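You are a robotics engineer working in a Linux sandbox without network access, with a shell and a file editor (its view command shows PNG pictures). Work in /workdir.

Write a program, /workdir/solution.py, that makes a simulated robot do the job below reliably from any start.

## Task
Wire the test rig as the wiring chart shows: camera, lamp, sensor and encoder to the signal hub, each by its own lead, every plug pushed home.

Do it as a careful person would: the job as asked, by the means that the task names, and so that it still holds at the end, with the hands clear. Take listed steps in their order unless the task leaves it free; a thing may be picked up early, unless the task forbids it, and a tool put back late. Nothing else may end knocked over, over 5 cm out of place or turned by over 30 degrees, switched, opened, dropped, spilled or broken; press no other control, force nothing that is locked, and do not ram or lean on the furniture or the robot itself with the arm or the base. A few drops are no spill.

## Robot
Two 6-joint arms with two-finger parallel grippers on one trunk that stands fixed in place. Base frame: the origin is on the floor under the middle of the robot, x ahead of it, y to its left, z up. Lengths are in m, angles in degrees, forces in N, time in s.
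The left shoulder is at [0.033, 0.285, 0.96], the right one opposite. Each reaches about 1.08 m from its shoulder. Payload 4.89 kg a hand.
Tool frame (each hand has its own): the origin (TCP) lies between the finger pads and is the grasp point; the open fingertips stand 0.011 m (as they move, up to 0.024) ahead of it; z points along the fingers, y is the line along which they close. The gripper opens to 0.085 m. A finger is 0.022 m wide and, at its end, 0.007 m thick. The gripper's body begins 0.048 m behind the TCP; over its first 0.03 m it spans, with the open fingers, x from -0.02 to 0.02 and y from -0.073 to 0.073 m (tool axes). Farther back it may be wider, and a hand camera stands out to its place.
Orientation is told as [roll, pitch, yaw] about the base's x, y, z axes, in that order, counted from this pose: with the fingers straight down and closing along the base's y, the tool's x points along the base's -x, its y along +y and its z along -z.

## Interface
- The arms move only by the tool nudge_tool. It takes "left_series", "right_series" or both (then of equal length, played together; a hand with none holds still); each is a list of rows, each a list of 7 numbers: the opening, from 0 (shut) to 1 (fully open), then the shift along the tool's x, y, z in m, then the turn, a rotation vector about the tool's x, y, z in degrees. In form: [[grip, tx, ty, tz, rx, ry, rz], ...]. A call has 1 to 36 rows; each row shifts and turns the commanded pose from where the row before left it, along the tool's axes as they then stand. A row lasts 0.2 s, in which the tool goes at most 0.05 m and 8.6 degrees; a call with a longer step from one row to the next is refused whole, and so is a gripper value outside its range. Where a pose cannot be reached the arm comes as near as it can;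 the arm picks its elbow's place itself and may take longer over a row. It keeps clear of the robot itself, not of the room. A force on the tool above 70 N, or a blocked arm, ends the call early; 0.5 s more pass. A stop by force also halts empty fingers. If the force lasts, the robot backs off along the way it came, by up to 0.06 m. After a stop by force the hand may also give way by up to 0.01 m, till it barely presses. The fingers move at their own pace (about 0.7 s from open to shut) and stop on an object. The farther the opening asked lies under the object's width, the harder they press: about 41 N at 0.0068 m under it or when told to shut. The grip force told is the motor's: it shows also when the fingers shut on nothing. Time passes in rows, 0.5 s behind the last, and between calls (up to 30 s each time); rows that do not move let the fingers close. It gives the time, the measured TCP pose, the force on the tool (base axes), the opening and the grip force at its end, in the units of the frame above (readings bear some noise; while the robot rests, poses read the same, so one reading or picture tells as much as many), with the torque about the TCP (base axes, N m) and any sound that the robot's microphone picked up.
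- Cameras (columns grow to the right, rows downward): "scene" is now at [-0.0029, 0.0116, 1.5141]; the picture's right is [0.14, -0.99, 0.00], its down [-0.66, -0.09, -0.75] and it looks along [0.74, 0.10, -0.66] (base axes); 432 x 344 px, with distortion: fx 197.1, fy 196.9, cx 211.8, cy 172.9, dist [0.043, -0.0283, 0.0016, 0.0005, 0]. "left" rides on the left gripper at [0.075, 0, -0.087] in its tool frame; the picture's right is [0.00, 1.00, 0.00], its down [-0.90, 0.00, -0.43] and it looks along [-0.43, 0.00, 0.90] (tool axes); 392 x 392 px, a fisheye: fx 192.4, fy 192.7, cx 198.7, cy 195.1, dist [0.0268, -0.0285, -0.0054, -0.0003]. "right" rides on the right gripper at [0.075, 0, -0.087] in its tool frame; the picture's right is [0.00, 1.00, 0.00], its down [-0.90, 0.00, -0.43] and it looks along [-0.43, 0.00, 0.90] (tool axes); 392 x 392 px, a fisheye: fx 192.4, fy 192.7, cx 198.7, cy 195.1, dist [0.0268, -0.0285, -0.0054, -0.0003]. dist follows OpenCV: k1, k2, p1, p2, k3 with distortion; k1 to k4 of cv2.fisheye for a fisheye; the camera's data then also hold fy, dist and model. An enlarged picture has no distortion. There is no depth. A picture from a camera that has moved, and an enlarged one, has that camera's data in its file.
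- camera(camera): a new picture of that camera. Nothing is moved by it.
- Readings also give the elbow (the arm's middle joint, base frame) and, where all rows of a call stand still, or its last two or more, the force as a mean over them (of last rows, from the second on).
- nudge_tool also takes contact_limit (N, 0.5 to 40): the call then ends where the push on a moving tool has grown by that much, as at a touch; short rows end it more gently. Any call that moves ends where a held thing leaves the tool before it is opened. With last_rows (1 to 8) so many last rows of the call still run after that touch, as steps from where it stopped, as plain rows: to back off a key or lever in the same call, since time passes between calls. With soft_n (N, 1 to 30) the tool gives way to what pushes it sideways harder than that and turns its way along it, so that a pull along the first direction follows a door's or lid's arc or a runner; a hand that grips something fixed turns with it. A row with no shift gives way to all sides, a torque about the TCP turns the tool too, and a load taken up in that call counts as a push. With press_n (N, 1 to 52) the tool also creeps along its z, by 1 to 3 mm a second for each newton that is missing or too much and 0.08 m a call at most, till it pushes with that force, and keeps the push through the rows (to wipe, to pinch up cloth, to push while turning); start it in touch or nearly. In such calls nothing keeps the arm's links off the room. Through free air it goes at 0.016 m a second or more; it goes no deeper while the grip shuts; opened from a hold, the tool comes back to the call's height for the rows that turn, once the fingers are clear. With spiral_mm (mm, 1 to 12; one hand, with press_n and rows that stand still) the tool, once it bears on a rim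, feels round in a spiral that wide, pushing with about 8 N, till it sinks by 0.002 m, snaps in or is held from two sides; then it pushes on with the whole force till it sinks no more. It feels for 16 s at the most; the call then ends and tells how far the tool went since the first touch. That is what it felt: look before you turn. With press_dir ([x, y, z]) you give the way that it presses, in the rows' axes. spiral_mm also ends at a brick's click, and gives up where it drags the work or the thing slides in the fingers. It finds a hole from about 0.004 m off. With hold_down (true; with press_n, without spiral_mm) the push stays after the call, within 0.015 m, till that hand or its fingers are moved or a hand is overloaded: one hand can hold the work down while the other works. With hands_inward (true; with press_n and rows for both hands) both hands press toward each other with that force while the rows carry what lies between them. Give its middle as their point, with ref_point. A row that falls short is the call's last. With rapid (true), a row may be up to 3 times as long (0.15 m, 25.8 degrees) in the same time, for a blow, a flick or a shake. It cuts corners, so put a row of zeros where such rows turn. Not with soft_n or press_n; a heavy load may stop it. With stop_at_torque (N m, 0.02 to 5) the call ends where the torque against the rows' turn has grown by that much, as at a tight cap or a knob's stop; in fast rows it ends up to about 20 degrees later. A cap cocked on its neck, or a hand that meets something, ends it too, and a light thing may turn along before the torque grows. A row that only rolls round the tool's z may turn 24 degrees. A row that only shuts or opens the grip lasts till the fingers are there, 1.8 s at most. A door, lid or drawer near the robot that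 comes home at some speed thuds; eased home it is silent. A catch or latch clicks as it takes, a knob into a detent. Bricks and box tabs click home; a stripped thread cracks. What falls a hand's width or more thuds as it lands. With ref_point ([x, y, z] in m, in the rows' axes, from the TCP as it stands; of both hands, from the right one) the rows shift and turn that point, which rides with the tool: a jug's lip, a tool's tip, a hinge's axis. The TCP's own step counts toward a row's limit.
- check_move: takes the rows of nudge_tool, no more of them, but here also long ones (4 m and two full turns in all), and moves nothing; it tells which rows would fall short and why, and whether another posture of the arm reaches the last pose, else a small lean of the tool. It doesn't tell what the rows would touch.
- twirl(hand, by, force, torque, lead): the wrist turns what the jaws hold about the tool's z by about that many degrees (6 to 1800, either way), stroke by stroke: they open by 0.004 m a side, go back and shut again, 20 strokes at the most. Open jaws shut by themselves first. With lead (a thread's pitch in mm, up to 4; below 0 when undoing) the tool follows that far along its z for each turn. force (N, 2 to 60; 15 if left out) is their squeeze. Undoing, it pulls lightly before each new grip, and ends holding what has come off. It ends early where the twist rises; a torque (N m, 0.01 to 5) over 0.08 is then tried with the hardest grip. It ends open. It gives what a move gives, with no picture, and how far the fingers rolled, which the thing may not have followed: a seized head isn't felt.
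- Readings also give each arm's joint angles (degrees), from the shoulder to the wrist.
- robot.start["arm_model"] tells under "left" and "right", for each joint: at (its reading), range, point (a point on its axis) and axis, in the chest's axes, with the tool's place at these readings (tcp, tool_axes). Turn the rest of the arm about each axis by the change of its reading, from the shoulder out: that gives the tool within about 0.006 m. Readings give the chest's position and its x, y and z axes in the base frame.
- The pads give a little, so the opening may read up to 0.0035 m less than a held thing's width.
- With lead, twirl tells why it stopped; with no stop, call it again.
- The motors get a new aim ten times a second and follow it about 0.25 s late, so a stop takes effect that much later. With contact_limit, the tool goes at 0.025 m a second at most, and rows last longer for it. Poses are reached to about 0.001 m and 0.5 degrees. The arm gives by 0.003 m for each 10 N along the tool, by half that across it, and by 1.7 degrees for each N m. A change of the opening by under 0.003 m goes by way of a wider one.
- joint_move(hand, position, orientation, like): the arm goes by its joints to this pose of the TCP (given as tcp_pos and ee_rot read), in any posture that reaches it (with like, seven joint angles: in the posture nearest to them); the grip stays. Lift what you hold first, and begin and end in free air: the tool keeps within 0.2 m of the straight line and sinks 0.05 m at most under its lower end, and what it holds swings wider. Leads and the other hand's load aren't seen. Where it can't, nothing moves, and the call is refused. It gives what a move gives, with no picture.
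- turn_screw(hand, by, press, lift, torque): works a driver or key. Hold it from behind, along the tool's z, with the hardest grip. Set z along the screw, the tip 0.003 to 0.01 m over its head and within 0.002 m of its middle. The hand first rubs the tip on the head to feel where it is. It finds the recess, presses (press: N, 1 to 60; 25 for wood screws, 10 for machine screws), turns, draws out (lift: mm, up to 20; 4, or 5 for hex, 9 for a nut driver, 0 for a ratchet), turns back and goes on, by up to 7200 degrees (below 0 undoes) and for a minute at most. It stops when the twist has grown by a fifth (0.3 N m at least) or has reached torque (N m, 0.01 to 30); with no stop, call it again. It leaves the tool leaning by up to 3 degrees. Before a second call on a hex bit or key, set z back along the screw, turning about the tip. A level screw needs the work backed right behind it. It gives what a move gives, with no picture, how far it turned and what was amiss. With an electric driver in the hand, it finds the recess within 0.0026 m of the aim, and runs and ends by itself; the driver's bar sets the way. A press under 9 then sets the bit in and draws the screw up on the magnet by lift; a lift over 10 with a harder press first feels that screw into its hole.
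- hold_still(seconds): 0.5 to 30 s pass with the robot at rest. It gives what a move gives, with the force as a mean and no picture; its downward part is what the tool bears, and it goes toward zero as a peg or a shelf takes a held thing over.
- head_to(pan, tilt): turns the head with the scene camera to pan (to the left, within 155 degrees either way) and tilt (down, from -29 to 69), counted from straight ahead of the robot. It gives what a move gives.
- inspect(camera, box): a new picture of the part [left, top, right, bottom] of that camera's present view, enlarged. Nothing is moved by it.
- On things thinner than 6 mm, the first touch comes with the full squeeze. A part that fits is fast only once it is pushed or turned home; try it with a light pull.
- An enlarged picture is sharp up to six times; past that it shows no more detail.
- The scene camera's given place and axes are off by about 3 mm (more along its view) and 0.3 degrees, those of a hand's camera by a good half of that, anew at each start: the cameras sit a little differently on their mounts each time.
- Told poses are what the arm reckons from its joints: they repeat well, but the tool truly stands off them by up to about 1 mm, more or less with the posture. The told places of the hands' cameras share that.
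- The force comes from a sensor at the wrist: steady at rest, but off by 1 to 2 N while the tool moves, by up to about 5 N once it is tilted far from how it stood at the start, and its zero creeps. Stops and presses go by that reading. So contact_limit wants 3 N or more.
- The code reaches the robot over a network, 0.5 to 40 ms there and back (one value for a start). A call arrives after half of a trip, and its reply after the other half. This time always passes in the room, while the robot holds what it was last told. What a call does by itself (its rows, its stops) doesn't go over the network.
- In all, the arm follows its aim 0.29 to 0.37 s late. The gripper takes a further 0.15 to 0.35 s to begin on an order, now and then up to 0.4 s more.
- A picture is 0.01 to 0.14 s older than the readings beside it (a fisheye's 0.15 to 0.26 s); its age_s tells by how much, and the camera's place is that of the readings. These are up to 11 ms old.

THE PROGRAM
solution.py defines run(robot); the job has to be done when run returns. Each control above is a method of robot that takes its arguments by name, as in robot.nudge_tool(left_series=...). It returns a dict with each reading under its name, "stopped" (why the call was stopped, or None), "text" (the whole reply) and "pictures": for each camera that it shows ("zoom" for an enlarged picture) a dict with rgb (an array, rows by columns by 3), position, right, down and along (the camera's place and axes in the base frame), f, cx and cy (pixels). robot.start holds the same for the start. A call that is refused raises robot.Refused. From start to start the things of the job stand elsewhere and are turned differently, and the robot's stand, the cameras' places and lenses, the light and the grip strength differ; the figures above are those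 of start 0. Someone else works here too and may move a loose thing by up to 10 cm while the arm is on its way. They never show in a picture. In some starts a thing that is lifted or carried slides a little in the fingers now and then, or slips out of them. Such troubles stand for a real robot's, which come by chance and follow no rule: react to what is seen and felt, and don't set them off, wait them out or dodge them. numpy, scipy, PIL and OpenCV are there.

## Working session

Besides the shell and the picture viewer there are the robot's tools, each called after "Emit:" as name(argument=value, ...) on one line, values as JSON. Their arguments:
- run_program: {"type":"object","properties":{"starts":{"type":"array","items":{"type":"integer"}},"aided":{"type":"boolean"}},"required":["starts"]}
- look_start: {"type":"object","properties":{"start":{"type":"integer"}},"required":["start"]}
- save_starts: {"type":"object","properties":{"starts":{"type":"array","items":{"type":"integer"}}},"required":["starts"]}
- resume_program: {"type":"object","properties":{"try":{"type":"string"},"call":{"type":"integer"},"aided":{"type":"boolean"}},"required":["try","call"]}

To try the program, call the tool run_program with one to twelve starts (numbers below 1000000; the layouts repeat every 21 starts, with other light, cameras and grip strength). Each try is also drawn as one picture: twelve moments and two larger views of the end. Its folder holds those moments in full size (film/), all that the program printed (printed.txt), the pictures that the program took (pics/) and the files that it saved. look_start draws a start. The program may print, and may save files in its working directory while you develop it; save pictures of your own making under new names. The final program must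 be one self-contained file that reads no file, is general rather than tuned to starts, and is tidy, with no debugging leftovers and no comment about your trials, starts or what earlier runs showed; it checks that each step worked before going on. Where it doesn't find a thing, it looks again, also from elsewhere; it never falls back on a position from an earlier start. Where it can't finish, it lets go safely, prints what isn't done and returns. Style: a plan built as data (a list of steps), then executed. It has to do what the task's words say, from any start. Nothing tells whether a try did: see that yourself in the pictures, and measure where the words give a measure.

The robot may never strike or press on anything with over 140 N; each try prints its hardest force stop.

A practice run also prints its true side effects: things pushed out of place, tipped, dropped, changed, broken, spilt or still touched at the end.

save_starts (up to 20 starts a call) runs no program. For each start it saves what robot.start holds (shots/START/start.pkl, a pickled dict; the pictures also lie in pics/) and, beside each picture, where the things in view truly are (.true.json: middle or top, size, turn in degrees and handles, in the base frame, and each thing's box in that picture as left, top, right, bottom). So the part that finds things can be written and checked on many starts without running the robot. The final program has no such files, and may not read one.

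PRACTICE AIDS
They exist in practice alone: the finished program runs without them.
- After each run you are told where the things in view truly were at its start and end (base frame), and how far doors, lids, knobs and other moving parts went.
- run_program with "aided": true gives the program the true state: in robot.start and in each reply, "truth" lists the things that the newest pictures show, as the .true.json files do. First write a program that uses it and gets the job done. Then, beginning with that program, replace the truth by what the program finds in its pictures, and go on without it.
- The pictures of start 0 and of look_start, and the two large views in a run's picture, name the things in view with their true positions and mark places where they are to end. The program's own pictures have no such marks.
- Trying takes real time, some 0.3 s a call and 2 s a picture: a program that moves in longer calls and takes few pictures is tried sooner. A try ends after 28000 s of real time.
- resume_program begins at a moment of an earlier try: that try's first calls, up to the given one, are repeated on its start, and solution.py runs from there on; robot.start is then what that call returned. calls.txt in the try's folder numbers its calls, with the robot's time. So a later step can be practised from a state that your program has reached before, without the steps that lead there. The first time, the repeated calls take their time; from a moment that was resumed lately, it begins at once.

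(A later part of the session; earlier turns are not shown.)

```bash
cd /workdir && cat src/c_rig.py src/d_plug.py
```

```text
# ---------------------------------------------------------------- the rig and its chart

Link = namedtuple("Link", "colour device port")


def rings_in(views, middle):
    """The longest row of rings in head camera pictures, from the left, on an upright plane through a point."""
    pixel = 0.001
    across, down = -pixel * LEFT, -pixel * UP
    corner = middle - 500 * across - 250 * down
    image = mosaic(views, "grey", grid(corner, across, down, 1000, 500))
    score = np.max([ring_match(image, pixel * scale, 0.0135) for scale in (0.75, 0.87, 1.0, 1.15, 1.3)], 0)
    rings = np.array([corner + u * across + v * down for _, u, v in peaks(score, 0.68, 12)[:30]])
    row = []
    for first in range(len(rings)):
        for second in range(first):
            along = unit(rings[first] - rings[second])
            near = np.linalg.norm(np.cross(rings - rings[first], along), axis=1) < 0.003
            if abs(along[2]) < 0.3 and near.sum() > len(row):
                row = list(rings[near])
    return np.array(sorted(row, key=lambda ring: -ring[1]))


def front_edge(views):
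    """The x at which the bench's top ends."""
    points = patch((-0.36, -0.1), (-0.3, 0.3), 0.0)
    profile = np.percentile(mosaic(views, "grey", points), 75, axis=0)
    drops = np.flatnonzero(profile[:-6] < 0.87 * profile[6:])
    return points[0, drops[-1] if len(drops) else 0, 0]


class Rig:
    """The row of sockets, and the x of the bench's front edge.

    The hub's four ports stand closest together, and their pitch gives the scale.
    """

    def __init__(self, pictures, rings):
        view = View(pictures[0])
        sight = view.onto(rings, rings.mean(0), UP) - view.pose.at
        gaps = distance(sight[1:], sight[:-1])
        first = int(np.argmin([gaps[k:k + 3].sum() for k in range(len(gaps) - 2)]))
        places = view.pose.at + sight * 3 * PORT_PITCH / gaps[first:first + 3].sum()
        slope = np.polyfit(places[:, 1], places[:, 0], 1)[0]
        self.frame = Pose(places.mean(0) - SOCKET_HEIGHT * UP, turned(yaw=-np.degrees(np.arctan(slope))))
        self.sockets = self.frame.local(places) * LEFT + SOCKET_HEIGHT * UP
        self.ports = list(range(first, first + 4))
        self.devices = [k for k in range(len(places)) if k not in self.ports]
        self.front = front_edge([View(picture, self.frame) for picture in pictures])

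    def seat(self, socket):
        """The pose of a plug that is home in a socket."""
        return BASE.shifted(self.sockets[socket] - PLUG_HALF[0] * AHEAD)

    def label(self, views, socket):
        """The lettering over a socket, as an ink picture."""
        pixel = 0.0005
        half = 0.015 if socket in self.ports else 0.033
        points = grid(self.sockets[socket] + [0.0, half, 0.0315], -pixel * LEFT, -pixel * UP, int(2 * half / pixel), 39)
        view = max(views, key=lambda view: view.margin(self.sockets[socket]))
        return view.sample(view.grey, points, cv2.INTER_CUBIC)

    def offset_in(self, view):
        """By how much the row stands off its expected pose in a hand camera's picture, or None."""
        pairs = [(socket, spot_ring(view, socket, 0.018, 0.0135)) for socket in self.sockets if view.margin(socket) > 25]
        pairs = [(socket, ring) for socket, ring in pairs if ring is not None]
        if len(pairs) < 4:
            return None
        sockets, rings = np.array(pairs).transpose(1, 0, 2)

        def offset(change):
            return Pose(0.01 * change[:3], turned(yaw=0.4 * change[3]))

        def misfit(change):
            return np.append((view.project(offset(change).world(sockets)) - view.project(rings)) / 0.4, change)

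        fit = least_squares(misfit, np.zeros(4), loss="soft_l1")
        return offset(fit.x) if np.median(np.abs(fit.fun)) < 2.5 else None


def ink_mask(ink):
    low, high = np.percentile(ink, [30, 99])
    return ink >= low + 0.45 * (high - low)


def lettering(ink):
    """Lettering cut to its bounds and brought to one size, for comparing."""
    rows, columns = np.nonzero(ink_mask(ink))
    cut = ink[rows.min():rows.max() + 1, columns.min():columns.max() + 1]
    shape = cv2.GaussianBlur(cv2.resize(cut, (64, 20), interpolation=cv2.INTER_LINEAR), (0, 0), 1.0).ravel()
    return (shape - shape.mean()) / (shape.std() * np.sqrt(shape.size) + 1e-9)


def last_letter(ink):
    columns = np.flatnonzero(ink_mask(ink).any(0))
    breaks = np.flatnonzero(np.diff(columns) > 2)
    first = columns[breaks[-1] + 1] if len(breaks) else columns[0]
    return ink[:, max(first - 2, 0):columns[-1] + 3]


def pair_up(printed, labels):
    """For each piece of lettering the label that reads the same, or None if one is in doubt."""
    likeness = np.array([[lettering(a) @ lettering(b) for b in labels] for a in printed])
    rows, columns = linear_sum_assignment(-likeness)
    return columns if likeness[rows, columns].min() > 0.45 else None


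def read_chart(view, middle, rig, rig_views):
    """The chart's rows from the top, or None. A row reads: device, coloured lead, hub port."""
    pixel = 0.0005
    across, down = -pixel * LEFT, -pixel * UP
    points = grid(middle - 600 * across - 450 * down, across, down, 1200, 900)
    grey = view.sample(view.grey, points, cv2.INTER_CUBIC)
    colours = view.seen_at(points)
    bright = (grey > 0.6 * np.percentile(grey, 98)).astype(np.uint8)
    bright = cv2.morphologyEx(bright, cv2.MORPH_OPEN, np.ones((7, 7), np.uint8))
    outlines = cv2.findContours(bright, cv2.RETR_EXTERNAL, cv2.CHAIN_APPROX_SIMPLE)[0]
    rows = []
    for colour, label in LABELS.items():
        _, _, boxes, middles = cv2.connectedComponentsWithStats((colours == label).astype(np.uint8))
        for (left, _, width, height, _), (column, row) in zip(boxes[1:], middles[1:]):
            boards = [o for o in outlines if cv2.pointPolygonTest(o, (float(column), float(row)), False) > 0]
            if width > max(120, 5 * height) and boards:
                edge, _, span, _ = cv2.boundingRect(boards[0])
                ink = -grey[int(row - 0.115 * width):int(row + 0.07 * width)]
                words = ink[:, edge + 10:left - 6], ink[:, left + width + 6:edge + span - 10]
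                if all(word.size for word in words):
                    rows.append((row, colour, *words))
    rows.sort(key=lambda row: row[0])
    if len({row[1] for row in rows}) != len(rig.devices) or len(rows) != len(rig.devices):
        return None
    devices = pair_up([row[2] for row in rows], [rig.label(rig_views, k) for k in rig.devices])
    ports = pair_up([last_letter(row[3]) for row in rows], [rig.label(rig_views, k) for k in rig.ports])
    if devices is None or ports is None:
        return None
    return [Link(row[1], rig.devices[d], rig.ports[p]) for row, d, p in zip(rows, devices, ports)]


# ---------------------------------------------------------------- plugs and leads

EDGE_SHADE = 0.0001  # by this much a plug's colour ends short of its true outline
PLUG_TOP = patch((-0.012, 0.012), (-0.005, 0.005), PLUG_HALF[2])
COURSE_STEP = 0.005


def plug_distance(points):
    """Signed distance from points in a plug's frame to its body and sleeve."""
    body = box_distance(np.abs(points) - (PLUG_HALF - PLUG_EDGE_RADIUS)) - PLUG_EDGE_RADIUS
    x = points[..., 0]
    side = np.hypot(points[..., 1], points[..., 2]) - np.interp(x, [SLEEVE_END, -PLUG_HALF[0]], SLEEVE_RADII)
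    return np.minimum(body, np.maximum(side, np.maximum(SLEEVE_END - x, x)))


def passing(view, rays, plug):
    """How far each line of sight passes outside a plug (below 0: through it), and where, in its frame."""
    origin, rays = plug.local(view.pose.at), rays @ plug.axes
    depths = -(rays @ origin)[:, None] + np.arange(-0.029, 0.0205, 0.001)
    points = origin + depths[..., None] * rays[:, None]
    gaps = plug_distance(points)
    return gaps.min(1) + EDGE_SHADE, points[np.arange(len(rays)), gaps.argmin(1)]


def outline(view, colour):
    """Points on the sharp parts of a colour's rim, each moved to where the colour falls off most steeply."""
    mask = (view.labels == LABELS[colour]).astype(np.uint8)
    rims = cv2.findContours(mask, cv2.RETR_LIST, cv2.CHAIN_APPROX_NONE)[0]
    rims = [rim[:, 0] for rim in rims if len(rim) > 12]
    if not rims:
        return np.zeros((0, 2))
    points = np.concatenate(rims)
    smooth = cv2.GaussianBlur(mask.astype(np.float32), (0, 0), 1.5)
    outward = -np.stack(np.gradient(smooth)[::-1], -1)[points[:, 1], points[:, 0]]
    outward = unit(outward + 1e-9)
    steps = np.arange(-4, 4.1, 0.5)
    probes = (points[:, None] + steps[:, None] * outward[:, None]).astype(np.float32)
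    chroma = cv2.remap(view.chroma, probes[..., 0], probes[..., 1], cv2.INTER_LINEAR)
    inside, outside = chroma[:, :6].mean(1), chroma[:, -6:].mean(1)
    fall = np.maximum(-np.diff(chroma), 0)
    fall = np.maximum(fall - 0.5 * fall.max(1, keepdims=True), 0) + 1e-9
    points = points + outward * (fall @ (steps[1:] - 0.25) / fall.sum(1))[:, None]
    sharp = inside - outside > np.maximum(10, 0.3 * inside)
    return points[sharp & (np.minimum(points, view.size - 1 - points).min(1) > 3)]


Fit = namedtuple("Fit", "pose filled covered matched")


def fit_plug(view, colour, guesses, slack, gripped=False):
    """Fits a plug's shape to its outline in a picture, beginning from each of the guesses; the first is favoured.

    slack tells how far the plug may differ from a guess: three shifts and three turns, in its
    own frame. The result tells which share of its top shows the colour, which share shows
    another lead, and how many m of outline agree with it. The sides of a gripped plug lie
    in the shade of the pads and are left out.
    """
    rim = view.rays(outline(view, colour))
    rim = rim[np.linalg.norm(np.cross(guesses[0].at - view.pose.at, rim), axis=1) < 0.05]
    pixel = distance(guesses[0].at, view.pose.at) / view.focal[0]
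    noise = max(0.5 * pixel, 0.00012)

    def varied(guess, change):
        change = change * slack
        return guess.then(Pose(change[:3], turned(*change[3:])))

    def near(plug, width):
        off, where = passing(view, rim, plug)
        usable = where[:, 0] > SLEEVE_END + 0.001
        if gripped:
            usable &= (np.abs(where[:, 1]) < 0.006) | (where[:, 0] < -PLUG_HALF[0])
        return rim[usable & (np.abs(off) < width)]

    def misfit(change, guess, rays, width):
        off = passing(view, rays, varied(guess, change))[0]
        return np.concatenate([off / np.hypot(width, off) * 7.5 / np.sqrt(len(rays)), change])

    fits = []
    for guess in guesses:
        change = np.zeros(6)
        for width in 1.5 * noise + np.array([0.003, 0.001, 0.0]):
            rays = near(varied(guess, change), 3 * width)
            if len(rays) >= 20:
                change = least_squares(misfit, change, args=(guess, rays[::len(rays) // 110 + 1], width),
                                       max_nfev=12, ftol=1e-3).x
        pose = varied(guess, change)
        shown = view.seen_at(pose.world(PLUG_TOP))
        filled = (shown == LABELS[colour]).mean()
        fits.append(Fit(pose, filled, (shown > 0).mean() - filled, pixel * len(near(pose, 2.5 * noise))))
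    return max(fits, key=lambda fit: fit.matched * (fit.filled + fit.covered) * (1.4 if fit is fits[0] else 1.0))


def fit_cable(view, colour, guess):
    """The pose of a lying cable near a guess (x along it), or None."""
    lines = []
    for turn in range(-30, 31, 3):
        pose = guess.then(Pose(np.zeros(3), turned(yaw=turn)))
        shown = view.seen_at(pose.world(patch((-0.012, 0.012), (-0.014, 0.014), 0.0))) == LABELS[colour]
        profile = np.convolve(shown.mean(1), [-0.1, -0.1, 0.0, 0.3, 0.4, 0.3, 0.0, -0.1, -0.1], "same")
        lines += [(value - 0.005 * abs(row - 14), turn, 0.001 * (row - 14)) for row, value in enumerate(profile)]
    value, turn, shift = max(lines)
    return guess.then(Pose(shift * level(turn + 90), turned(yaw=turn))) if value > 0.65 else None


def plug_stencil(yaw, shear, half):
    """Weights that match a lying plug in a map; shear is how far the map shifts a point per m of height."""
    axes = turned(yaw=yaw)

    def shape(xs, radii, height):
        corners = np.array([[x, side * r, top * r * height] for x, r in zip(xs, radii)
                            for side in (-1, 1) for top in (-1, 1)]) @ axes.T
        flat = 1000 * (corners[:, :2] + corners[:, 2:] * shear) + half
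        mask = np.zeros((2 * half + 1,) * 2, np.uint8)
        cv2.fillConvexPoly(mask, cv2.convexHull(np.round(flat * 16).astype(np.int32)), 1, shift=4)
        return mask > 0

    body = shape((-0.0143, 0.0143), (0.0068, 0.0068), 0.9)
    sleeve = shape((SLEEVE_END, -0.015), (0.0035, 0.005), 0.4) & ~body
    cable = shape((-0.04, SLEEVE_END), (0.005, 0.003), 1.0) & ~(body | sleeve)
    around = shape((-0.021, 0.027), (0.0105, 0.0105), 1.0) & ~(body | sleeve | cable)
    inside = body + 2.0 * sleeve + CW * cable
    return (inside / (inside.sum() - 0.55 * CW * cable.sum()) - AW * around / around.sum()).astype(np.float32)


CW = 1.5
AW = 0.8


class Bench:
    """What lies on the bench, from pictures taken at one place.

    For each link, plugged tells the plug's pose for each socket that holds one, and loose
    lists the poses of its other plugs. Maps have columns along x and rows along y.
    """

    RASTER = patch((-0.36, 0.04), (-0.47, 0.47), CABLE_RADIUS)

    def __init__(self, views, rig, links):
        self.views = views
        self.map = self.seen_at(self.RASTER)
        self.front = rig.front
        self.plugged, self.loose = {}, {}
        for link in links:
            ends = {socket: self.plug_at(link.colour, rig.seat(socket)) for socket in (link.port, link.device)}
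            self.plugged[link] = {socket: plug for socket, plug in ends.items() if plug}
            self.loose[link] = self.loose_plugs(link.colour, list(self.plugged[link].values()))

    def seen_at(self, points):
        return mosaic(self.views, "labels", points, cv2.INTER_NEAREST)

    def lookup(self, image, points):
        """The values of a map at points."""
        cells = np.round(1000 * (np.asarray(points) - self.RASTER[0, 0])).astype(int)
        return image[np.clip(cells[..., 1], 0, image.shape[0] - 1), np.clip(cells[..., 0], 0, image.shape[1] - 1)]

    def plugs(self, link):
        return [*self.plugged[link].values(), *self.loose[link]]

    def room(self, labels):
        """A map of how far each spot is from the leads with these labels."""
        taken = np.isin(self.map, list(labels)) & (self.RASTER[..., 0] > self.front)
        return np.minimum(0.001 * cv2.distanceTransform((~taken).astype(np.uint8), cv2.DIST_L2, 5), 1.0)

    def is_slipping(self, link):
        """Whether a lead that is not plugged in runs over the bench's edge and has a plug missing."""
        edge = self.seen_at(patch((self.front, self.front + 0.005), (-BENCH_HALF_WIDTH, BENCH_HALF_WIDTH), CABLE_RADIUS))
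        return not self.plugged[link] and len(self.loose[link]) < 2 and np.sum(edge == LABELS[link.colour]) > 8

    def view_of(self, point):
        return max(self.views, key=lambda view: view.margin(point))

    def clutter(self, colour, plug):
        """What shows round a lying plug without being part of it: a label and a point in its frame to each square mm."""
        view, points = self.view_of(plug.at), patch((-0.015, 0.015), (-0.022, 0.022), 0.0)
        labels = view.seen_at(plug.world(points))
        points, labels = points[labels > 0], labels[labels > 0]
        outside = passing(view, unit(plug.world(points) - view.pose.at), plug)[0] > 0.003
        foreign = outside | (labels != LABELS[colour])
        return labels[foreign], points[foreign]

    def plug_at(self, colour, seat):
        """The pose of a plug that sits in a socket, home or not, or None."""
        view = self.view_of(seat.at)
        if (view.seen_at(seat.world(PLUG_TOP - 0.004 * AHEAD)) == LABELS[colour]).mean() < 0.25:
            return None
        fit = fit_plug(view, colour, [seat], [0.005, 0.001, 0.0002, 1, 1, 2])
        x, y, _ = seat.local(fit.pose.at)
        inside = x > -PIN_LENGTH - 0.001 and abs(y) < 0.004 and abs(fit.pose.yaw) < 12
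        return fit.pose if inside and fit.filled > 0.4 and fit.filled + fit.covered > 0.7 else None

    def loose_plugs(self, colour, plugged):
        """The poses of a colour's plugs that lie on the bench, the clearest first."""
        raster = self.RASTER + (PLUG_HALF[2] - CABLE_RADIUS) * UP
        shown = self.seen_at(raster) * (raster[..., 0] > self.front - 0.02)
        own = (shown == LABELS[colour]).astype(np.float32)
        evidence = np.pad(own + 0.5 * ((shown > 0) - own), 70)
        eye = self.views[0].pose.at
        found = []
        for _, column, row in peaks(cv2.GaussianBlur(own, (0, 0), 5), 0.5, 9)[:8] * (len(plugged) < 2):
            column, row = int(round(column)), int(round(row))
            spot = raster[row, column]
            shear = (spot - eye)[:2] / (eye - spot)[2]
            window = evidence[row:row + 141, column:column + 141]
            yaws = range(-180, 180, 8)
            scores = np.array([cv2.matchTemplate(window, plug_stencil(yaw, shear, 48), cv2.TM_CCORR) for yaw in yaws])
            for value, u, v in peaks(scores.max(0), 0.55, 5):
                yaw = yaws[np.argmax(scores[:, round(v), round(u)])]
                found.append((value, Pose(spot + 0.001 * np.array([u - 22, v - 22, 0]), turned(yaw=yaw))))
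        taken = [Pose(self.views[0].onto(plug.at, raster[0, 0], UP), plug.axes) for plug in plugged]
        for _, plug in sorted(found, key=lambda item: -item[0]):
            spine = plug.world(np.outer((-0.015, 0.0, 0.01), AHEAD))
            if self.front - 0.005 < plug.at[0] < 0 and all(plug_distance(other.local(spine)).min() > 0.004 for other in taken):
                taken.append(plug)
        return taken[len(plugged):2]

    def course(self, colour):
        """Points along a lead's cable, and how far along it each lies from its middle.

        The cable is followed both ways from its barest spot, till a plug is met or it is lost.
        """
        own = self.map == LABELS[colour]
        strength = cv2.GaussianBlur(np.where(own, 1.0, 0.4 * (self.map > 0)).astype(np.float32), (0, 0), 1.5)
        thick = cv2.GaussianBlur(own.astype(np.float32), (0, 0), 5) > 0.55
        thin = own & (strength > 0.6) & (self.RASTER[..., 0] > self.front + 0.02)
        thin &= cv2.dilate(thick.astype(np.uint8), np.ones((41, 41))) == 0
        if not thin.any():
            return [], []
        seed = self.RASTER[thin][np.argmax(self.room(set(LABELS.values()) - {LABELS[colour]})[thin])]

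        def scores(point, yaws):
            ways = np.array([level(yaw) for yaw in yaws])
            return self.lookup(strength, point + ways[:, None] * np.arange(0.002, 0.015, 0.001)[:, None]).mean(1)

        def followed(yaw):
            points, turns = [seed], np.arange(-40, 41, 4)
            while len(points) < CABLE_LENGTH / COURSE_STEP and not self.lookup(thick, points[-1]):
                ahead = scores(points[-1], yaw + turns) - 0.002 * np.abs(turns)
                if ahead.max() < 0.2:
                    break
                yaw += turns[np.argmax(ahead)]
                points.append(points[-1] + COURSE_STEP * level(yaw))
            return points

        yaws = np.arange(0, 180, 5)
        yaw = yaws[np.argmax(scores(seed, yaws) + scores(seed, yaws + 180))]
        points = followed(yaw + 180)[:0:-1] + followed(yaw)
        along = COURSE_STEP * (np.arange(len(points)) - (len(points) - 1) / 2)
        unseen = CABLE_LENGTH / 2 - SLEEVE_END - PLUG_HALF[0] - along[-1]
        first_at_plug, last_at_plug = self.lookup(thick, [points[0], points[-1]]).astype(int)
        return points, along + unseen * (last_at_plug - first_at_plug)
```

```bash
cd /workdir && cat src/e_arm.py src/f_plan.py
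```

```text
# ---------------------------------------------------------------- the robot

FINGERS_DOWN = np.diag([-1.0, 1.0, -1.0])
FULL_OPENING = 0.085
FINGER_LENGTH = 0.0235
FINGER_HALF_WIDTH = 0.011
FINGER_THICKNESS = 0.007
SPARE_REACH = 0.018
MOST_ROWS = 36
ROW_TIME = 0.2


class Stance(namedtuple("Stance", "at yaw tilt roll", defaults=[0.0])):
    """A place of the TCP. The fingers point toward the heading yaw by tilt, and to the left of it by roll."""

    @property
    def pose(self):
        return Pose(self.at, turned(self.roll, -self.tilt, self.yaw) @ FINGERS_DOWN)

    @property
    def tip_height(self):
        """The height of the lowest corner of the fingertips."""
        return self.at[2] - np.abs(self.pose.axes[2]) @ [FINGER_HALF_WIDTH, FINGER_THICKNESS, FINGER_LENGTH]

    def shifted(self, by):
        return self._replace(at=self.at + by)

    def lifted_to(self, tip_height):
        return self.shifted((tip_height - self.tip_height) * UP)


def gripper_hull(opening):
    """Points on the outside of a gripper that is nearly shut, in its tool frame."""
    depths = [-0.25, -0.10, -0.09, -0.07, -0.02, -0.012, FINGER_LENGTH]
    widths = [0.04, 0.037, 0.02, 0.019, 0.013, 0.011, FINGER_HALF_WIDTH]
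    spans = np.array([0.025, 0.025, 0.045, 0.052, 0.03, 0.013, FINGER_THICKNESS]) + opening / 2
    points = []
    for z in np.concatenate([np.arange(FINGER_LENGTH, -0.03, -0.005), np.arange(-0.03, -0.25, -0.02)]):
        x, y = np.interp(z, depths, widths), np.interp(z, depths, spans)
        points += product((-x, 0.0, x), (-y, -opening / 2, opening / 2, y), [z])
    points += product((-0.055, 0.095), (-0.02, 0.02), (-0.08, -0.12))
    return np.array(points)


def block_clearance(points):
    """How far points stay from the blocks that the arms keep out of."""
    points = np.asarray(points)[:, None]
    return box_distance(np.maximum(KEEP_OUT[:, 0] - points, points - KEEP_OUT[:, 1])).min()


def finger_line(view, tool):
    """How far the line between the open fingers shows beside its told place, along the tool's y."""
    pixel = 0.0002
    points = grid(np.array([FINGER_HALF_WIDTH, -140 * pixel, 0.012]), pixel * LEFT, pixel * UP, 281, 45)
    edges = np.gradient(cv2.GaussianBlur(view.sample(view.grey, tool.world(points)), (0, 0), 1.5).mean(0))
    symmetry = -np.convolve(edges, edges)[280 - 60:280 + 61]
    return (np.argmax(symmetry) - 60) * pixel / 2


class Body:
    """The robot's controls, with its newest readings."""

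    def __init__(self, robot):
        self.robot = robot
        self.readings = dict(robot.start)

    def call(self, control, **arguments):
        try:
            reply = getattr(self.robot, control)(**arguments)
        except self.robot.Refused as refusal:
            raise Setback(f"{control} was refused: {refusal}") from refusal
        self.readings.update(reply)
        return reply

    def enlarged(self, camera, box):
        return self.call("inspect", camera=camera, box=box)["pictures"]["zoom"]


class Head:
    def __init__(self, body):
        self.body = body
        self.wide = View(body.readings["pictures"]["scene"])

    def turn_to(self, point):
        sight = point - self.wide.pose.at
        self.body.call("head_to", pan=heading(sight), tilt=float(np.degrees(np.arcsin(-unit(sight)[2]))))
        self.body.call("hold_still", seconds=0.5)
        self.wide = View(self.body.call("camera", camera="scene")["pictures"]["scene"])

    def pictures(self, frame, points, radius):
        return [self.body.enlarged("scene", self.wide.box_round(frame.world(point), radius)) for point in points]


class Arm:
    """One arm.

    frame is the rig's pose as its own camera sees it, floor the height at which it feels the
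    bench, and camera_error how far that camera's told place is off along the tool's y.
    """

    def __init__(self, body, name):
        self.body, self.name, self.side = body, name, HANDS[name]
        self.frame = BASE
        self.floor = 0.0
        self.camera_error = 0.0
        self.opening = FULL_OPENING
        self.wide = View(body.readings["pictures"][name], self.pose)
        model = body.readings["arm_model"][name]
        joints, axes, tcp = np.array(model["point"]), np.array(model["axis"]), np.array(model["tcp"])
        self.shoulder = joints[0] + body.readings["chest position"]
        self.wrist_step = abs((joints[6] - joints[5]) @ axes[5])
        self.hand_length = abs((tcp - joints[5]) @ axes[6])
        self.wrist_offset = (joints[6] - joints[0]) @ axes[1]
        self.length = sum(np.linalg.norm(np.cross(joints[a] - joints[b], axes[1])) for a, b in ((1, 3), (3, 4)))

    def reading(self, name):
        return self.body.readings[f"{self.name}_{name}"]

    @property
    def pose(self):
        in_base = Pose(np.array(self.reading("tcp_pos")), turned(*self.reading("ee_rot")) @ FINGERS_DOWN)
        return self.frame.inverse().then(in_base)

    @property
    def stance(self):
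        pose = self.pose
        roll, pitch, yaw = Rotation.from_matrix(pose.axes @ FINGERS_DOWN).as_euler("xyz", degrees=True)
        return Stance(pose.at, self.unwound(yaw), -pitch, roll)

    def unwound(self, yaw):
        """A heading, counted so that the way to any other stays within the wrist's range."""
        return wrap(yaw + 20 * self.side) - 20 * self.side

    def reach_left(self, stance):
        """By how many m the arm could stretch farther than to a stance; below 0 if it is no place for the arm."""
        pose, shoulder = stance.pose, self.frame.local(self.shoulder)
        wrist = pose.at - self.hand_length * pose.axes[:, 2] - shoulder
        swing = heading(wrist) - np.degrees(np.arcsin(np.clip(self.wrist_offset / np.hypot(*wrist[:2]), -1, 1)))
        sideways = level(swing + 90)
        forearm_end = wrist - self.wrist_offset * sideways - self.wrist_step * unit(np.cross(pose.axes[:, 2], sideways))
        if abs(self.unwound(stance.yaw) - swing) > 160 or block_clearance([shoulder + forearm_end]) < 0.06:
            return -1.0
        return self.length - np.linalg.norm(forearm_end)

    def reaching(self, tips, yaw):
        """The most upright stance that has the fingertips at a point, or None. It leans outward to gain reach."""
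        outward = level(heading(tips - self.frame.local(self.shoulder)) - yaw)
        for lean in range(0, 41, 10):
            stance = Stance(tips, yaw, *(lean * outward[:2]))
            stance = stance.shifted(-FINGER_LENGTH * stance.pose.axes[:, 2])
            if self.reach_left(stance) > SPARE_REACH:
                return stance
        return None

    def aloft(self, point):
        """A stance with the TCP at a point, or None. The higher that is, the more the fingers point along the arm."""
        share = np.clip((point[2] - 0.2) / 0.3, 0, 1)
        outward = heading(point - self.frame.local(self.shoulder))
        stances = [Stance(point, share * outward, 20 + share * more) for more in (45, 60)]
        return next((stance for stance in stances if self.reach_left(stance) > SPARE_REACH), None)

    def nudge(self, rows, **options):
        grip = self.opening / FULL_OPENING
        return self.body.call("nudge_tool", **{f"{self.name}_series": [[grip, *map(float, row)] for row in rows]},
                              **options)

    def course(self, stances, pace):
        """Steps from the measured stance through the given ones, at most pace long: place and angles of each."""
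        steps = [np.hstack(self.stance)]
        for stance in stances:
            goal = np.hstack(stance._replace(yaw=self.unwound(stance.yaw)))
            count = max(distance(goal[:3], steps[-1][:3]) / pace, distance(goal[3:], steps[-1][3:]) / 6.5, 1)
            steps += list(np.linspace(steps[-1], goal, int(np.ceil(count)) + 1)[1:])
        return np.array(steps)

    @staticmethod
    def rows_along(course):
        poses = [Stance(step[:3], *step[3:]).pose for step in course]
        moves = [before.inverse().then(after) for before, after in zip(poses, poses[1:])]
        return [[*move.at, *Rotation.from_matrix(move.axes).as_rotvec(degrees=True)] for move in moves]

    def move(self, *stances, pace=0.045, settle=False, hang=0.0):
        """Goes through free air.

        settle waits at the end, so that a picture shows the hand at rest. With a lead that hangs down
        by hang, each change of speed is spread over one of its swings, so that it keeps still.
        """
        spread = max(1, round(2 * np.pi * np.sqrt(hang / 9.81) / ROW_TIME))
        length = MOST_ROWS - spread - 1
        for way in (stances, stances[-1:]):
            course = self.course(way, pace)
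            for first in range(0, len(course) - 1, length):
                part = np.pad(course[first:first + length + 1], ((spread - 1,) * 2, (0, 0)), "edge")
                rows = self.rows_along(sliding_window_view(part, spread, axis=0).mean(-1))
                stopped = self.nudge(rows + [np.zeros(6)] * 2 * settle)["stopped"]
                if stopped:
                    raise Setback(f"the {self.name} arm was {stopped}")
            if distance(self.pose.at, stances[-1].at) < 0.006:
                return
        if distance(self.pose.at, stances[-1].at) > 0.015:
            raise Setback(f"the {self.name} arm fell short")

    def feel(self, *stances, limit=5.0, pace=0.005):
        """Goes slowly until the push on the tool has grown by the limit; gives the reply."""
        return self.nudge(self.rows_along(self.course(stances, pace))[:MOST_ROWS], contact_limit=limit)

    def grip(self, opening):
        """Opens or shuts the fingers; gives the gap at which they end."""
        self.opening = opening
        self.nudge([np.zeros(6)])
        return self.reading("finger_gap")

    def look(self, point, radius):
        box = self.wide.box_round(self.pose.local(point), radius)
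        return View(self.body.enlarged(self.name, box), self.frame, -self.camera_error * self.pose.axes[:, 1])


# ---------------------------------------------------------------- choosing what to do

PLUG_OPENING = 0.025
CABLE_OPENING = 0.016
HULLS = {opening: gripper_hull(opening) for opening in (PLUG_OPENING, CABLE_OPENING)}
TILTS = (20, 10, 0, 30)
LOW_TIPS = 0.0015
TIPS_OVER_CABLE = 0.0048
DROP_HEIGHT = 0.008
STANDOFF = 0.035
RAISED_ZONE = -0.12  # beyond this x the leads that are plugged in hang in the air
PLUG_HANG = CABLE_LENGTH + PLUG_LENGTH - SLEEVE_END  # how far a lead hangs down from one of its plugs
HANG_CLEARANCE = 0.05
BEND_LOSS = 0.022  # of a cable's length, this much is lost where it bends out of the fingers
LEG_SPACING = 0.048  # a lead springs back to a U with its plugs this far apart

# A way to take hold of a lead; spot is the pose of the plug or of the bit of cable that is gripped.
Hold = namedtuple("Hold", "cost arm spot stance opening")

# The two parts of a cable to either side of a hold: the length of the longer, the heading in which that
# one is laid down, counted from the fingers', and by how much the shorter then turns away from it.
Legs = namedtuple("Legs", "longer heading splay")

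# A way to move a lead: the stances that lift it till it hangs free by hang, and those that lay it down.
# Its plugs come to lie about a landing, but for one that is held, which goes to a socket.
Move = namedtuple("Move", "cost hold up down hang landing socket")


def plug_stance(plug, tilt, tip_height=LOW_TIPS):
    """The stance with the pads on a plug's body, and the fingertips that high over its underside."""
    stance = Stance(plug.at, plug.yaw, tilt).lifted_to(plug.at[2] - PLUG_HALF[2] + tip_height)
    return stance.shifted(-(0.002 + (stance.at - plug.at)[2] * np.tan(np.radians(tilt))) * level(plug.yaw))


def flanks(inner, outer, half_length, height):
    """Rasters to both sides of a frame's x axis."""
    strip = patch((-half_length, half_length), (inner, outer), height)
    return np.concatenate([strip, strip * [1, -1, 1]])


def trailing(spot, away, hang):
    """The way of the fingertips that lays down what hangs from them, drawing it straight, and ends over a spot."""
    start = at_height(spot, 0.0) - (hang + 0.03) * away
    arc = [start + hang * (out * away + up * UP) for out, up in ((0.0, 1.0), (0.44, 0.74), (0.81, 0.4))]
    return [start - 0.02 * away + (hang + 0.035) * UP, *arc, at_height(spot, DROP_HEIGHT)]


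def drawing(touch, goal):
    """The way of a held plug that lays its hanging lead down as a V, from where the other plug touches to a goal.

    It gives the points of that way, the V's tip and the pose in which the other plug comes to lie.
    """
    half = (at_height(goal, 0.0) - touch) / 2
    bend = touch + half - np.sqrt(0.23 ** 2 - half @ half) * AHEAD
    out = unit(bend - touch)
    turn = touch + 0.25 * (out + UP)
    way = [touch + (PLUG_HANG + HANG_CLEARANCE) * UP, touch + PLUG_HANG * UP,
           touch + 0.15 * out + 0.4 * UP, turn, at_height((turn + goal) / 2, 0.19)]
    return way, bend, Pose(at_height(touch + 0.069 * out, PLUG_HALF[2]), turned(yaw=heading(-out)))


def strain(spare_reach):
    """The cost of working near the end of an arm's reach."""
    return 12 * max(0.0, 0.05 - spare_reach)


def nearness(gaps, enough):
    """Falls from 1 to 0 as gaps grow to enough."""
    return 1 - np.minimum(gaps / enough, 1)


def doubt(point, tried, radius=0.02):
    """The cost of trying again near places that were tried to no avail."""
    return sum(2.0 for at in tried if distance(at, point) < radius)


def cheapest(options):
    return min(options, key=lambda option: option[0], default=None)


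class Planner:
    """Weighs the ways to get on with one lead, from one look at the bench.

    failed lists the places at which a hold on the lead has failed, landed those to which it was laid before.
    """

    def __init__(self, rig, arms, bench, link, failed, landed):
        self.rig, self.arms, self.bench, self.failed, self.landed = rig, arms, bench, failed, landed
        self.colour, self.label = link.colour, LABELS[link.colour]
        self.sockets = (link.port, link.device)
        self.plugged, self.loose = bench.plugged[link], bench.loose[link]
        others = [other for other in bench.loose if other != link]
        self.own_plugs = bench.plugs(link)
        self.other_plugs = [plug for other in others for plug in bench.plugs(other)]
        self.fixed_labels = [LABELS[other.colour] for other in others if bench.plugged[other]]
        self.room = bench.room([LABELS[other.colour] for other in others])
        self.room_to_fixed = bench.room(self.fixed_labels)

    def other_socket(self, socket):
        return sum(self.sockets) - socket

    def is_snagged(self, plug):
        """Whether the fingers would catch a cable that hangs in the air, or the plug's own lead, along with it."""
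        labels, points = self.bench.clutter(self.colour, plug)
        raised = [self.label] + self.fixed_labels * int(plug.at[0] > RAISED_ZONE)
        return np.sum(np.isin(labels, raised) & (np.abs(points[:, 1]) < 0.016)) > 12

    def is_clear(self, stance, opening, held=None):
        """Whether the gripper stays off the rig and all plugs but the one that it holds, and its body off the leads."""
        points = stance.pose.world(HULLS[opening])
        near = [plug for plug in self.own_plugs + self.other_plugs
                if plug is not held and distance(plug.at, stance.at) < 0.1]
        return (block_clearance(points) > 0.003 and points[HULLS[opening][:, 2] < -0.04, 2].min() > 0.03
                and all(plug_distance(plug.local(points)).min() > 0.002 for plug in near))

    def all_clear(self, stances, opening):
        return all(stance and self.is_clear(stance, opening) for stance in stances)

    def reach_left_at(self, socket, arm, tilt):
        return arm.reach_left(plug_stance(self.rig.seat(socket), tilt).shifted(0.01 * AHEAD))

    def is_handy(self, plug, socket):
        """Whether an arm could take a plug from about there to a socket."""
        return any(min(self.reach_left_at(socket, arm, tilt), arm.reach_left(plug_stance(plug, tilt)) - 0.02)
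                   > SPARE_REACH for arm, tilt in product(self.arms, TILTS[:2]))

    # ------------------------------------------------------------ by a plug

    def holds_on_loose(self):
        for plug in self.loose:
            over = self.bench.seen_at(plug.world(patch((-0.013, 0.022), (-0.004, 0.004), PLUG_HALF[2])))
            if np.mean((over > 0) & (over != self.label)) > 0.06:
                continue
            crowded = len(self.bench.clutter(self.colour, plug)[0]) > 15
            risk = 5 * self.is_snagged(plug) + doubt(plug.at, self.failed)
            for arm, (rank, tilt) in product(self.arms, enumerate(TILTS)):
                stance = plug_stance(plug, tilt)
                spare = arm.reach_left(stance)
                if spare > SPARE_REACH and self.is_clear(stance, PLUG_OPENING, plug):
                    cost = risk + 0.2 * rank + crowded * (0.3 + 0.02 * tilt) + strain(spare)
                    yield Hold(cost, arm, plug, stance, PLUG_OPENING)

    def holds_on_plugged(self, socket):
        plug = BASE.shifted(self.plugged[socket].at)
        for arm in self.arms:
            spare = self.reach_left_at(socket, arm, TILTS[0])
            if spare > SPARE_REACH:
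                cost = strain(spare) + doubt(plug.at, self.failed)
                yield Hold(cost, arm, plug, plug_stance(plug, TILTS[0]), PLUG_OPENING)

    def holds_for(self, socket, holds):
        """Those of the holds in which the plug can be pushed into a socket."""
        for hold in holds:
            spare = self.reach_left_at(socket, hold.arm, hold.stance.tilt)
            if spare > SPARE_REACH:
                yield hold._replace(cost=hold.cost + strain(spare))

    def landings(self, socket):
        """The ways to lay the lead down while one plug goes to a socket: cost, points and landing, the best first."""
        goal, rest = self.rig.seat(socket).at - STANDOFF * AHEAD, self.rig.sockets[self.other_socket(socket)]
        options = []
        for x, apart in product((-0.05, -0.065, -0.08, -0.1), np.arange(0.12, 0.35, 0.015)):
            touch = np.array([x, goal[1] + apart * np.sign(rest[1] - goal[1]), 0.0])
            way, bend, plug = drawing(touch, goal)
            body = plug.world(np.outer((-0.02, 0.0, 0.025), AHEAD))
            to_plugs = min((distance(other.at, plug.at) for other in self.other_plugs), default=1.0)
            cost = (2 * nearness(self.bench.lookup(self.room, body).min(), 0.045) + 3 * nearness(to_plugs, 0.07)
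                    + 3 * nearness(self.bench.lookup(self.room_to_fixed, body).min(), 0.05)
                    + 15 * max(self.rig.front - 0.02 - bend[0], 0) + 2 * abs(plug.at[1] - rest[1])
                    + doubt(plug.at, self.landed, 0.08))
            if abs(touch[1]) < BENCH_HALF_WIDTH - 0.04:
                options.append((cost, way, plug))
        return sorted(options, key=lambda option: option[0])

    def best_landing(self, arm, socket):
        """The best of the landings that an arm can make: cost, stances and landing; or None."""
        for cost, points, plug in self.landings(socket):
            way = [arm.aloft(point) for point in points]
            if self.all_clear(way, PLUG_OPENING) and self.is_handy(plug, self.other_socket(socket)):
                return cost, way, plug
        return None

    def is_crossed(self, plug, socket):
        """Whether the lead bends away from its other socket once this plug is in that one."""
        across = self.rig.sockets[self.other_socket(socket)][1] - self.rig.sockets[socket][1]
        return any(plug.local(other.at)[1] * across < -0.001 for other in self.loose if not self.plugged)

    def hoisting(self, hold):
        """The stances that lift a held plug till its lead hangs free, or None.

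        A lead that meets a fixed one is drawn out lengthwise meanwhile, so that it does not lift that one.
        """
        trapped = np.any(self.room_to_fixed[self.bench.map == self.label] < 0.002)
        first = hold.stance.shifted(0.05 * UP + min(-0.06 - hold.spot.at[0], 0) * AHEAD)
        for pull in (0.3, 0.22, 0.14, 0.0):
            shift = trapped * pull * hold.spot.ahead[1]
            way = [first, *(hold.arm.aloft(np.array([-0.1, np.clip(first.at[1] + share * shift, -0.35, 0.35), height]))
                            for share, height in ((0.8, 0.15), (1.0, 0.3), (1.0, PLUG_HANG + HANG_CLEARANCE)))]
            if self.all_clear(way, PLUG_OPENING):
                return way
        return None

    def best_first_connection(self, holds):
        """The cheapest move that lifts the whole lead by a plug and takes that one to a socket, or None."""
        moves = []
        for arm, socket in product(self.arms, self.sockets):
            hold = cheapest(self.holds_for(socket, [
                hold._replace(cost=hold.cost + 1.2 * self.is_crossed(hold.spot, socket))
                for hold in holds if hold.arm is arm]))
            if hold and (up := self.hoisting(hold)) and (found := self.best_landing(arm, socket)):
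                cost, down, landing = found
                moves.append(Move(hold.cost + cost / 2, hold, up, down, PLUG_HANG, landing, socket))
        return cheapest(moves)

    # ------------------------------------------------------------ by the cable

    def holds_on_cable(self):
        """Holds on bare bits of the cable, the best first, each with its legs."""
        course, from_middle = self.bench.course(self.colour)
        lead = self.bench.RASTER[self.bench.map == self.label]
        options = []
        for step in range(3, len(course) - 3, 2):
            outward = np.copysign(1, from_middle[step]) * (course[step + 1] - course[step - 1])
            spot, off_middle = Pose(course[step], turned(yaw=heading(outward))), abs(from_middle[step])
            beside = self.bench.seen_at(spot.world(flanks(0.006, 0.018, 0.014, 0.0)))
            under = self.bench.seen_at(spot.world(patch((-0.012, 0.012), (-0.004, 0.004), 0.0)))
            stray = np.mean(beside > 0) + np.mean((under > 0) & (under != self.label))
            if spot.at[0] < self.rig.front + 0.003 or abs(spot.at[1]) > BENCH_HALF_WIDTH - 0.01 or stray > 0.08:
                continue
            inside = np.copysign(90, spot.local(lead.mean(0))[1])
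            for arm, turn in product(self.arms, (0, 180)):
                grip = spot.then(Pose(np.zeros(3), turned(yaw=turn)))
                stance = Stance(grip.at, grip.yaw, 0).lifted_to(LOW_TIPS)
                spare = arm.reach_left(stance)
                if spare > SPARE_REACH and self.is_clear(stance, CABLE_OPENING):
                    cost = (15 * stray + 25 * min(off_middle, 0.06 + off_middle / 4) + abs(wrap(grip.yaw)) / 900
                            + strain(spare / 2) + doubt(grip.at, self.failed, 0.05))
                    legs = Legs(CABLE_LENGTH / 2 + off_middle, inside - turn, -inside * min(off_middle / 0.15, 0.9))
                    options.append((Hold(cost, arm, grip, stance, CABLE_OPENING), legs))
        return sorted(options, key=lambda option: option[0].cost)

    def places(self, legs):
        """Where a lead that hangs by its cable could be laid: cost, held spot and far plug's pose, the best first."""
        goal = self.rig.sockets[list(self.sockets)].mean(0) - 0.13 * AHEAD
        xs, ys = np.arange(-0.085, self.rig.front + 0.07, -0.012), np.arange(-0.36, 0.361, 0.015)
        landings = np.array(list(product(xs, ys, [PLUG_HALF[2]])))
        options = []
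        for yaw in range(-105, 106, 15):
            along, aside = level(yaw), LEG_SPACING / 2 * level(yaw + 90)
            spots = landings - (legs.longer + 0.012) * along
            near = spots + (CABLE_LENGTH - legs.longer + 0.012) * level(yaw + legs.splay)
            plugs = [[end + past * along + side * aside for past, side in product((-0.015, 0.025), (-1, 1))]
                     for end in (landings, near)]
            cables = [spots + length * along + side * aside for length, side in product((-0.02, 0.02, 0.07, 0.12), (-1, 1))]
            costs = (np.dot((2.5, 1.5), nearness(self.bench.lookup(self.room, plugs).min(1), 0.042))
                     + 1.5 * np.mean(self.bench.lookup(self.room, cables) < 0.03, 0)
                     + 2 * distance(landings, goal) + 6 * np.abs(landings - goal)[:, 0]
                     + 15 * np.maximum(spots[:, 0] - RAISED_ZONE, 0))
            fine = np.all([(self.rig.front + margin < points[:, 0]) & (points[:, 0] < -0.05)
                           & (np.abs(points[:, 1]) < BENCH_HALF_WIDTH - 0.045)
                           for points, margin in ((spots, 0.05), (near, 0.07))], 0)
            options += [(cost, spot, Pose(landing, turned(yaw=yaw)))
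                        for cost, spot, landing in zip(costs[fine], spots[fine], landings[fine])]
        return sorted(options, key=lambda option: option[0])

    def lifting(self, hold, hang):
        """The stances that lift a held cable till its plugs hang free, or None.

        It is first drawn toward the rig and outward, so that it drags no other lead over the bench's edge.
        """
        top = at_height(hold.spot.at, hang + HANG_CLEARANCE)
        inward = max(-0.09 - top[0], 0) * AHEAD
        away = np.sign(top[1] - self.bench.RASTER[self.bench.map == self.label][:, 1].mean()) * LEFT
        for shift in (inward + 0.05 * away, inward, inward - 0.04 * away, 0.0):
            way = [hold.arm.reaching(point, hold.spot.yaw) for point in (at_height(top + shift, 0.05), top + shift)]
            if self.all_clear(way, CABLE_OPENING):
                return way
        return None

    def best_relocation(self):
        """The cheapest move that lifts the whole lead by its cable and lays it where its plugs are free, or None."""
        moves = []
        for hold, legs in self.holds_on_cable()[:24]:
            hang = legs.longer + PLUG_LENGTH - BEND_LOSS
            if len(moves) < 6 and (up := self.lifting(hold, hang)):
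                for cost, spot, landing in self.places(legs)[:400]:
                    points = trailing(spot, -landing.ahead, hang)
                    down = [hold.arm.reaching(point, landing.yaw - legs.heading) for point in points]
                    if self.all_clear(down, CABLE_OPENING) and any(self.is_handy(landing, s) for s in self.sockets):
                        cost += hold.cost + doubt(landing.at, self.landed, 0.04)
                        moves.append(Move(cost / 2, hold, up, down, hang, landing, None))
                        break
        return cheapest(moves)
```

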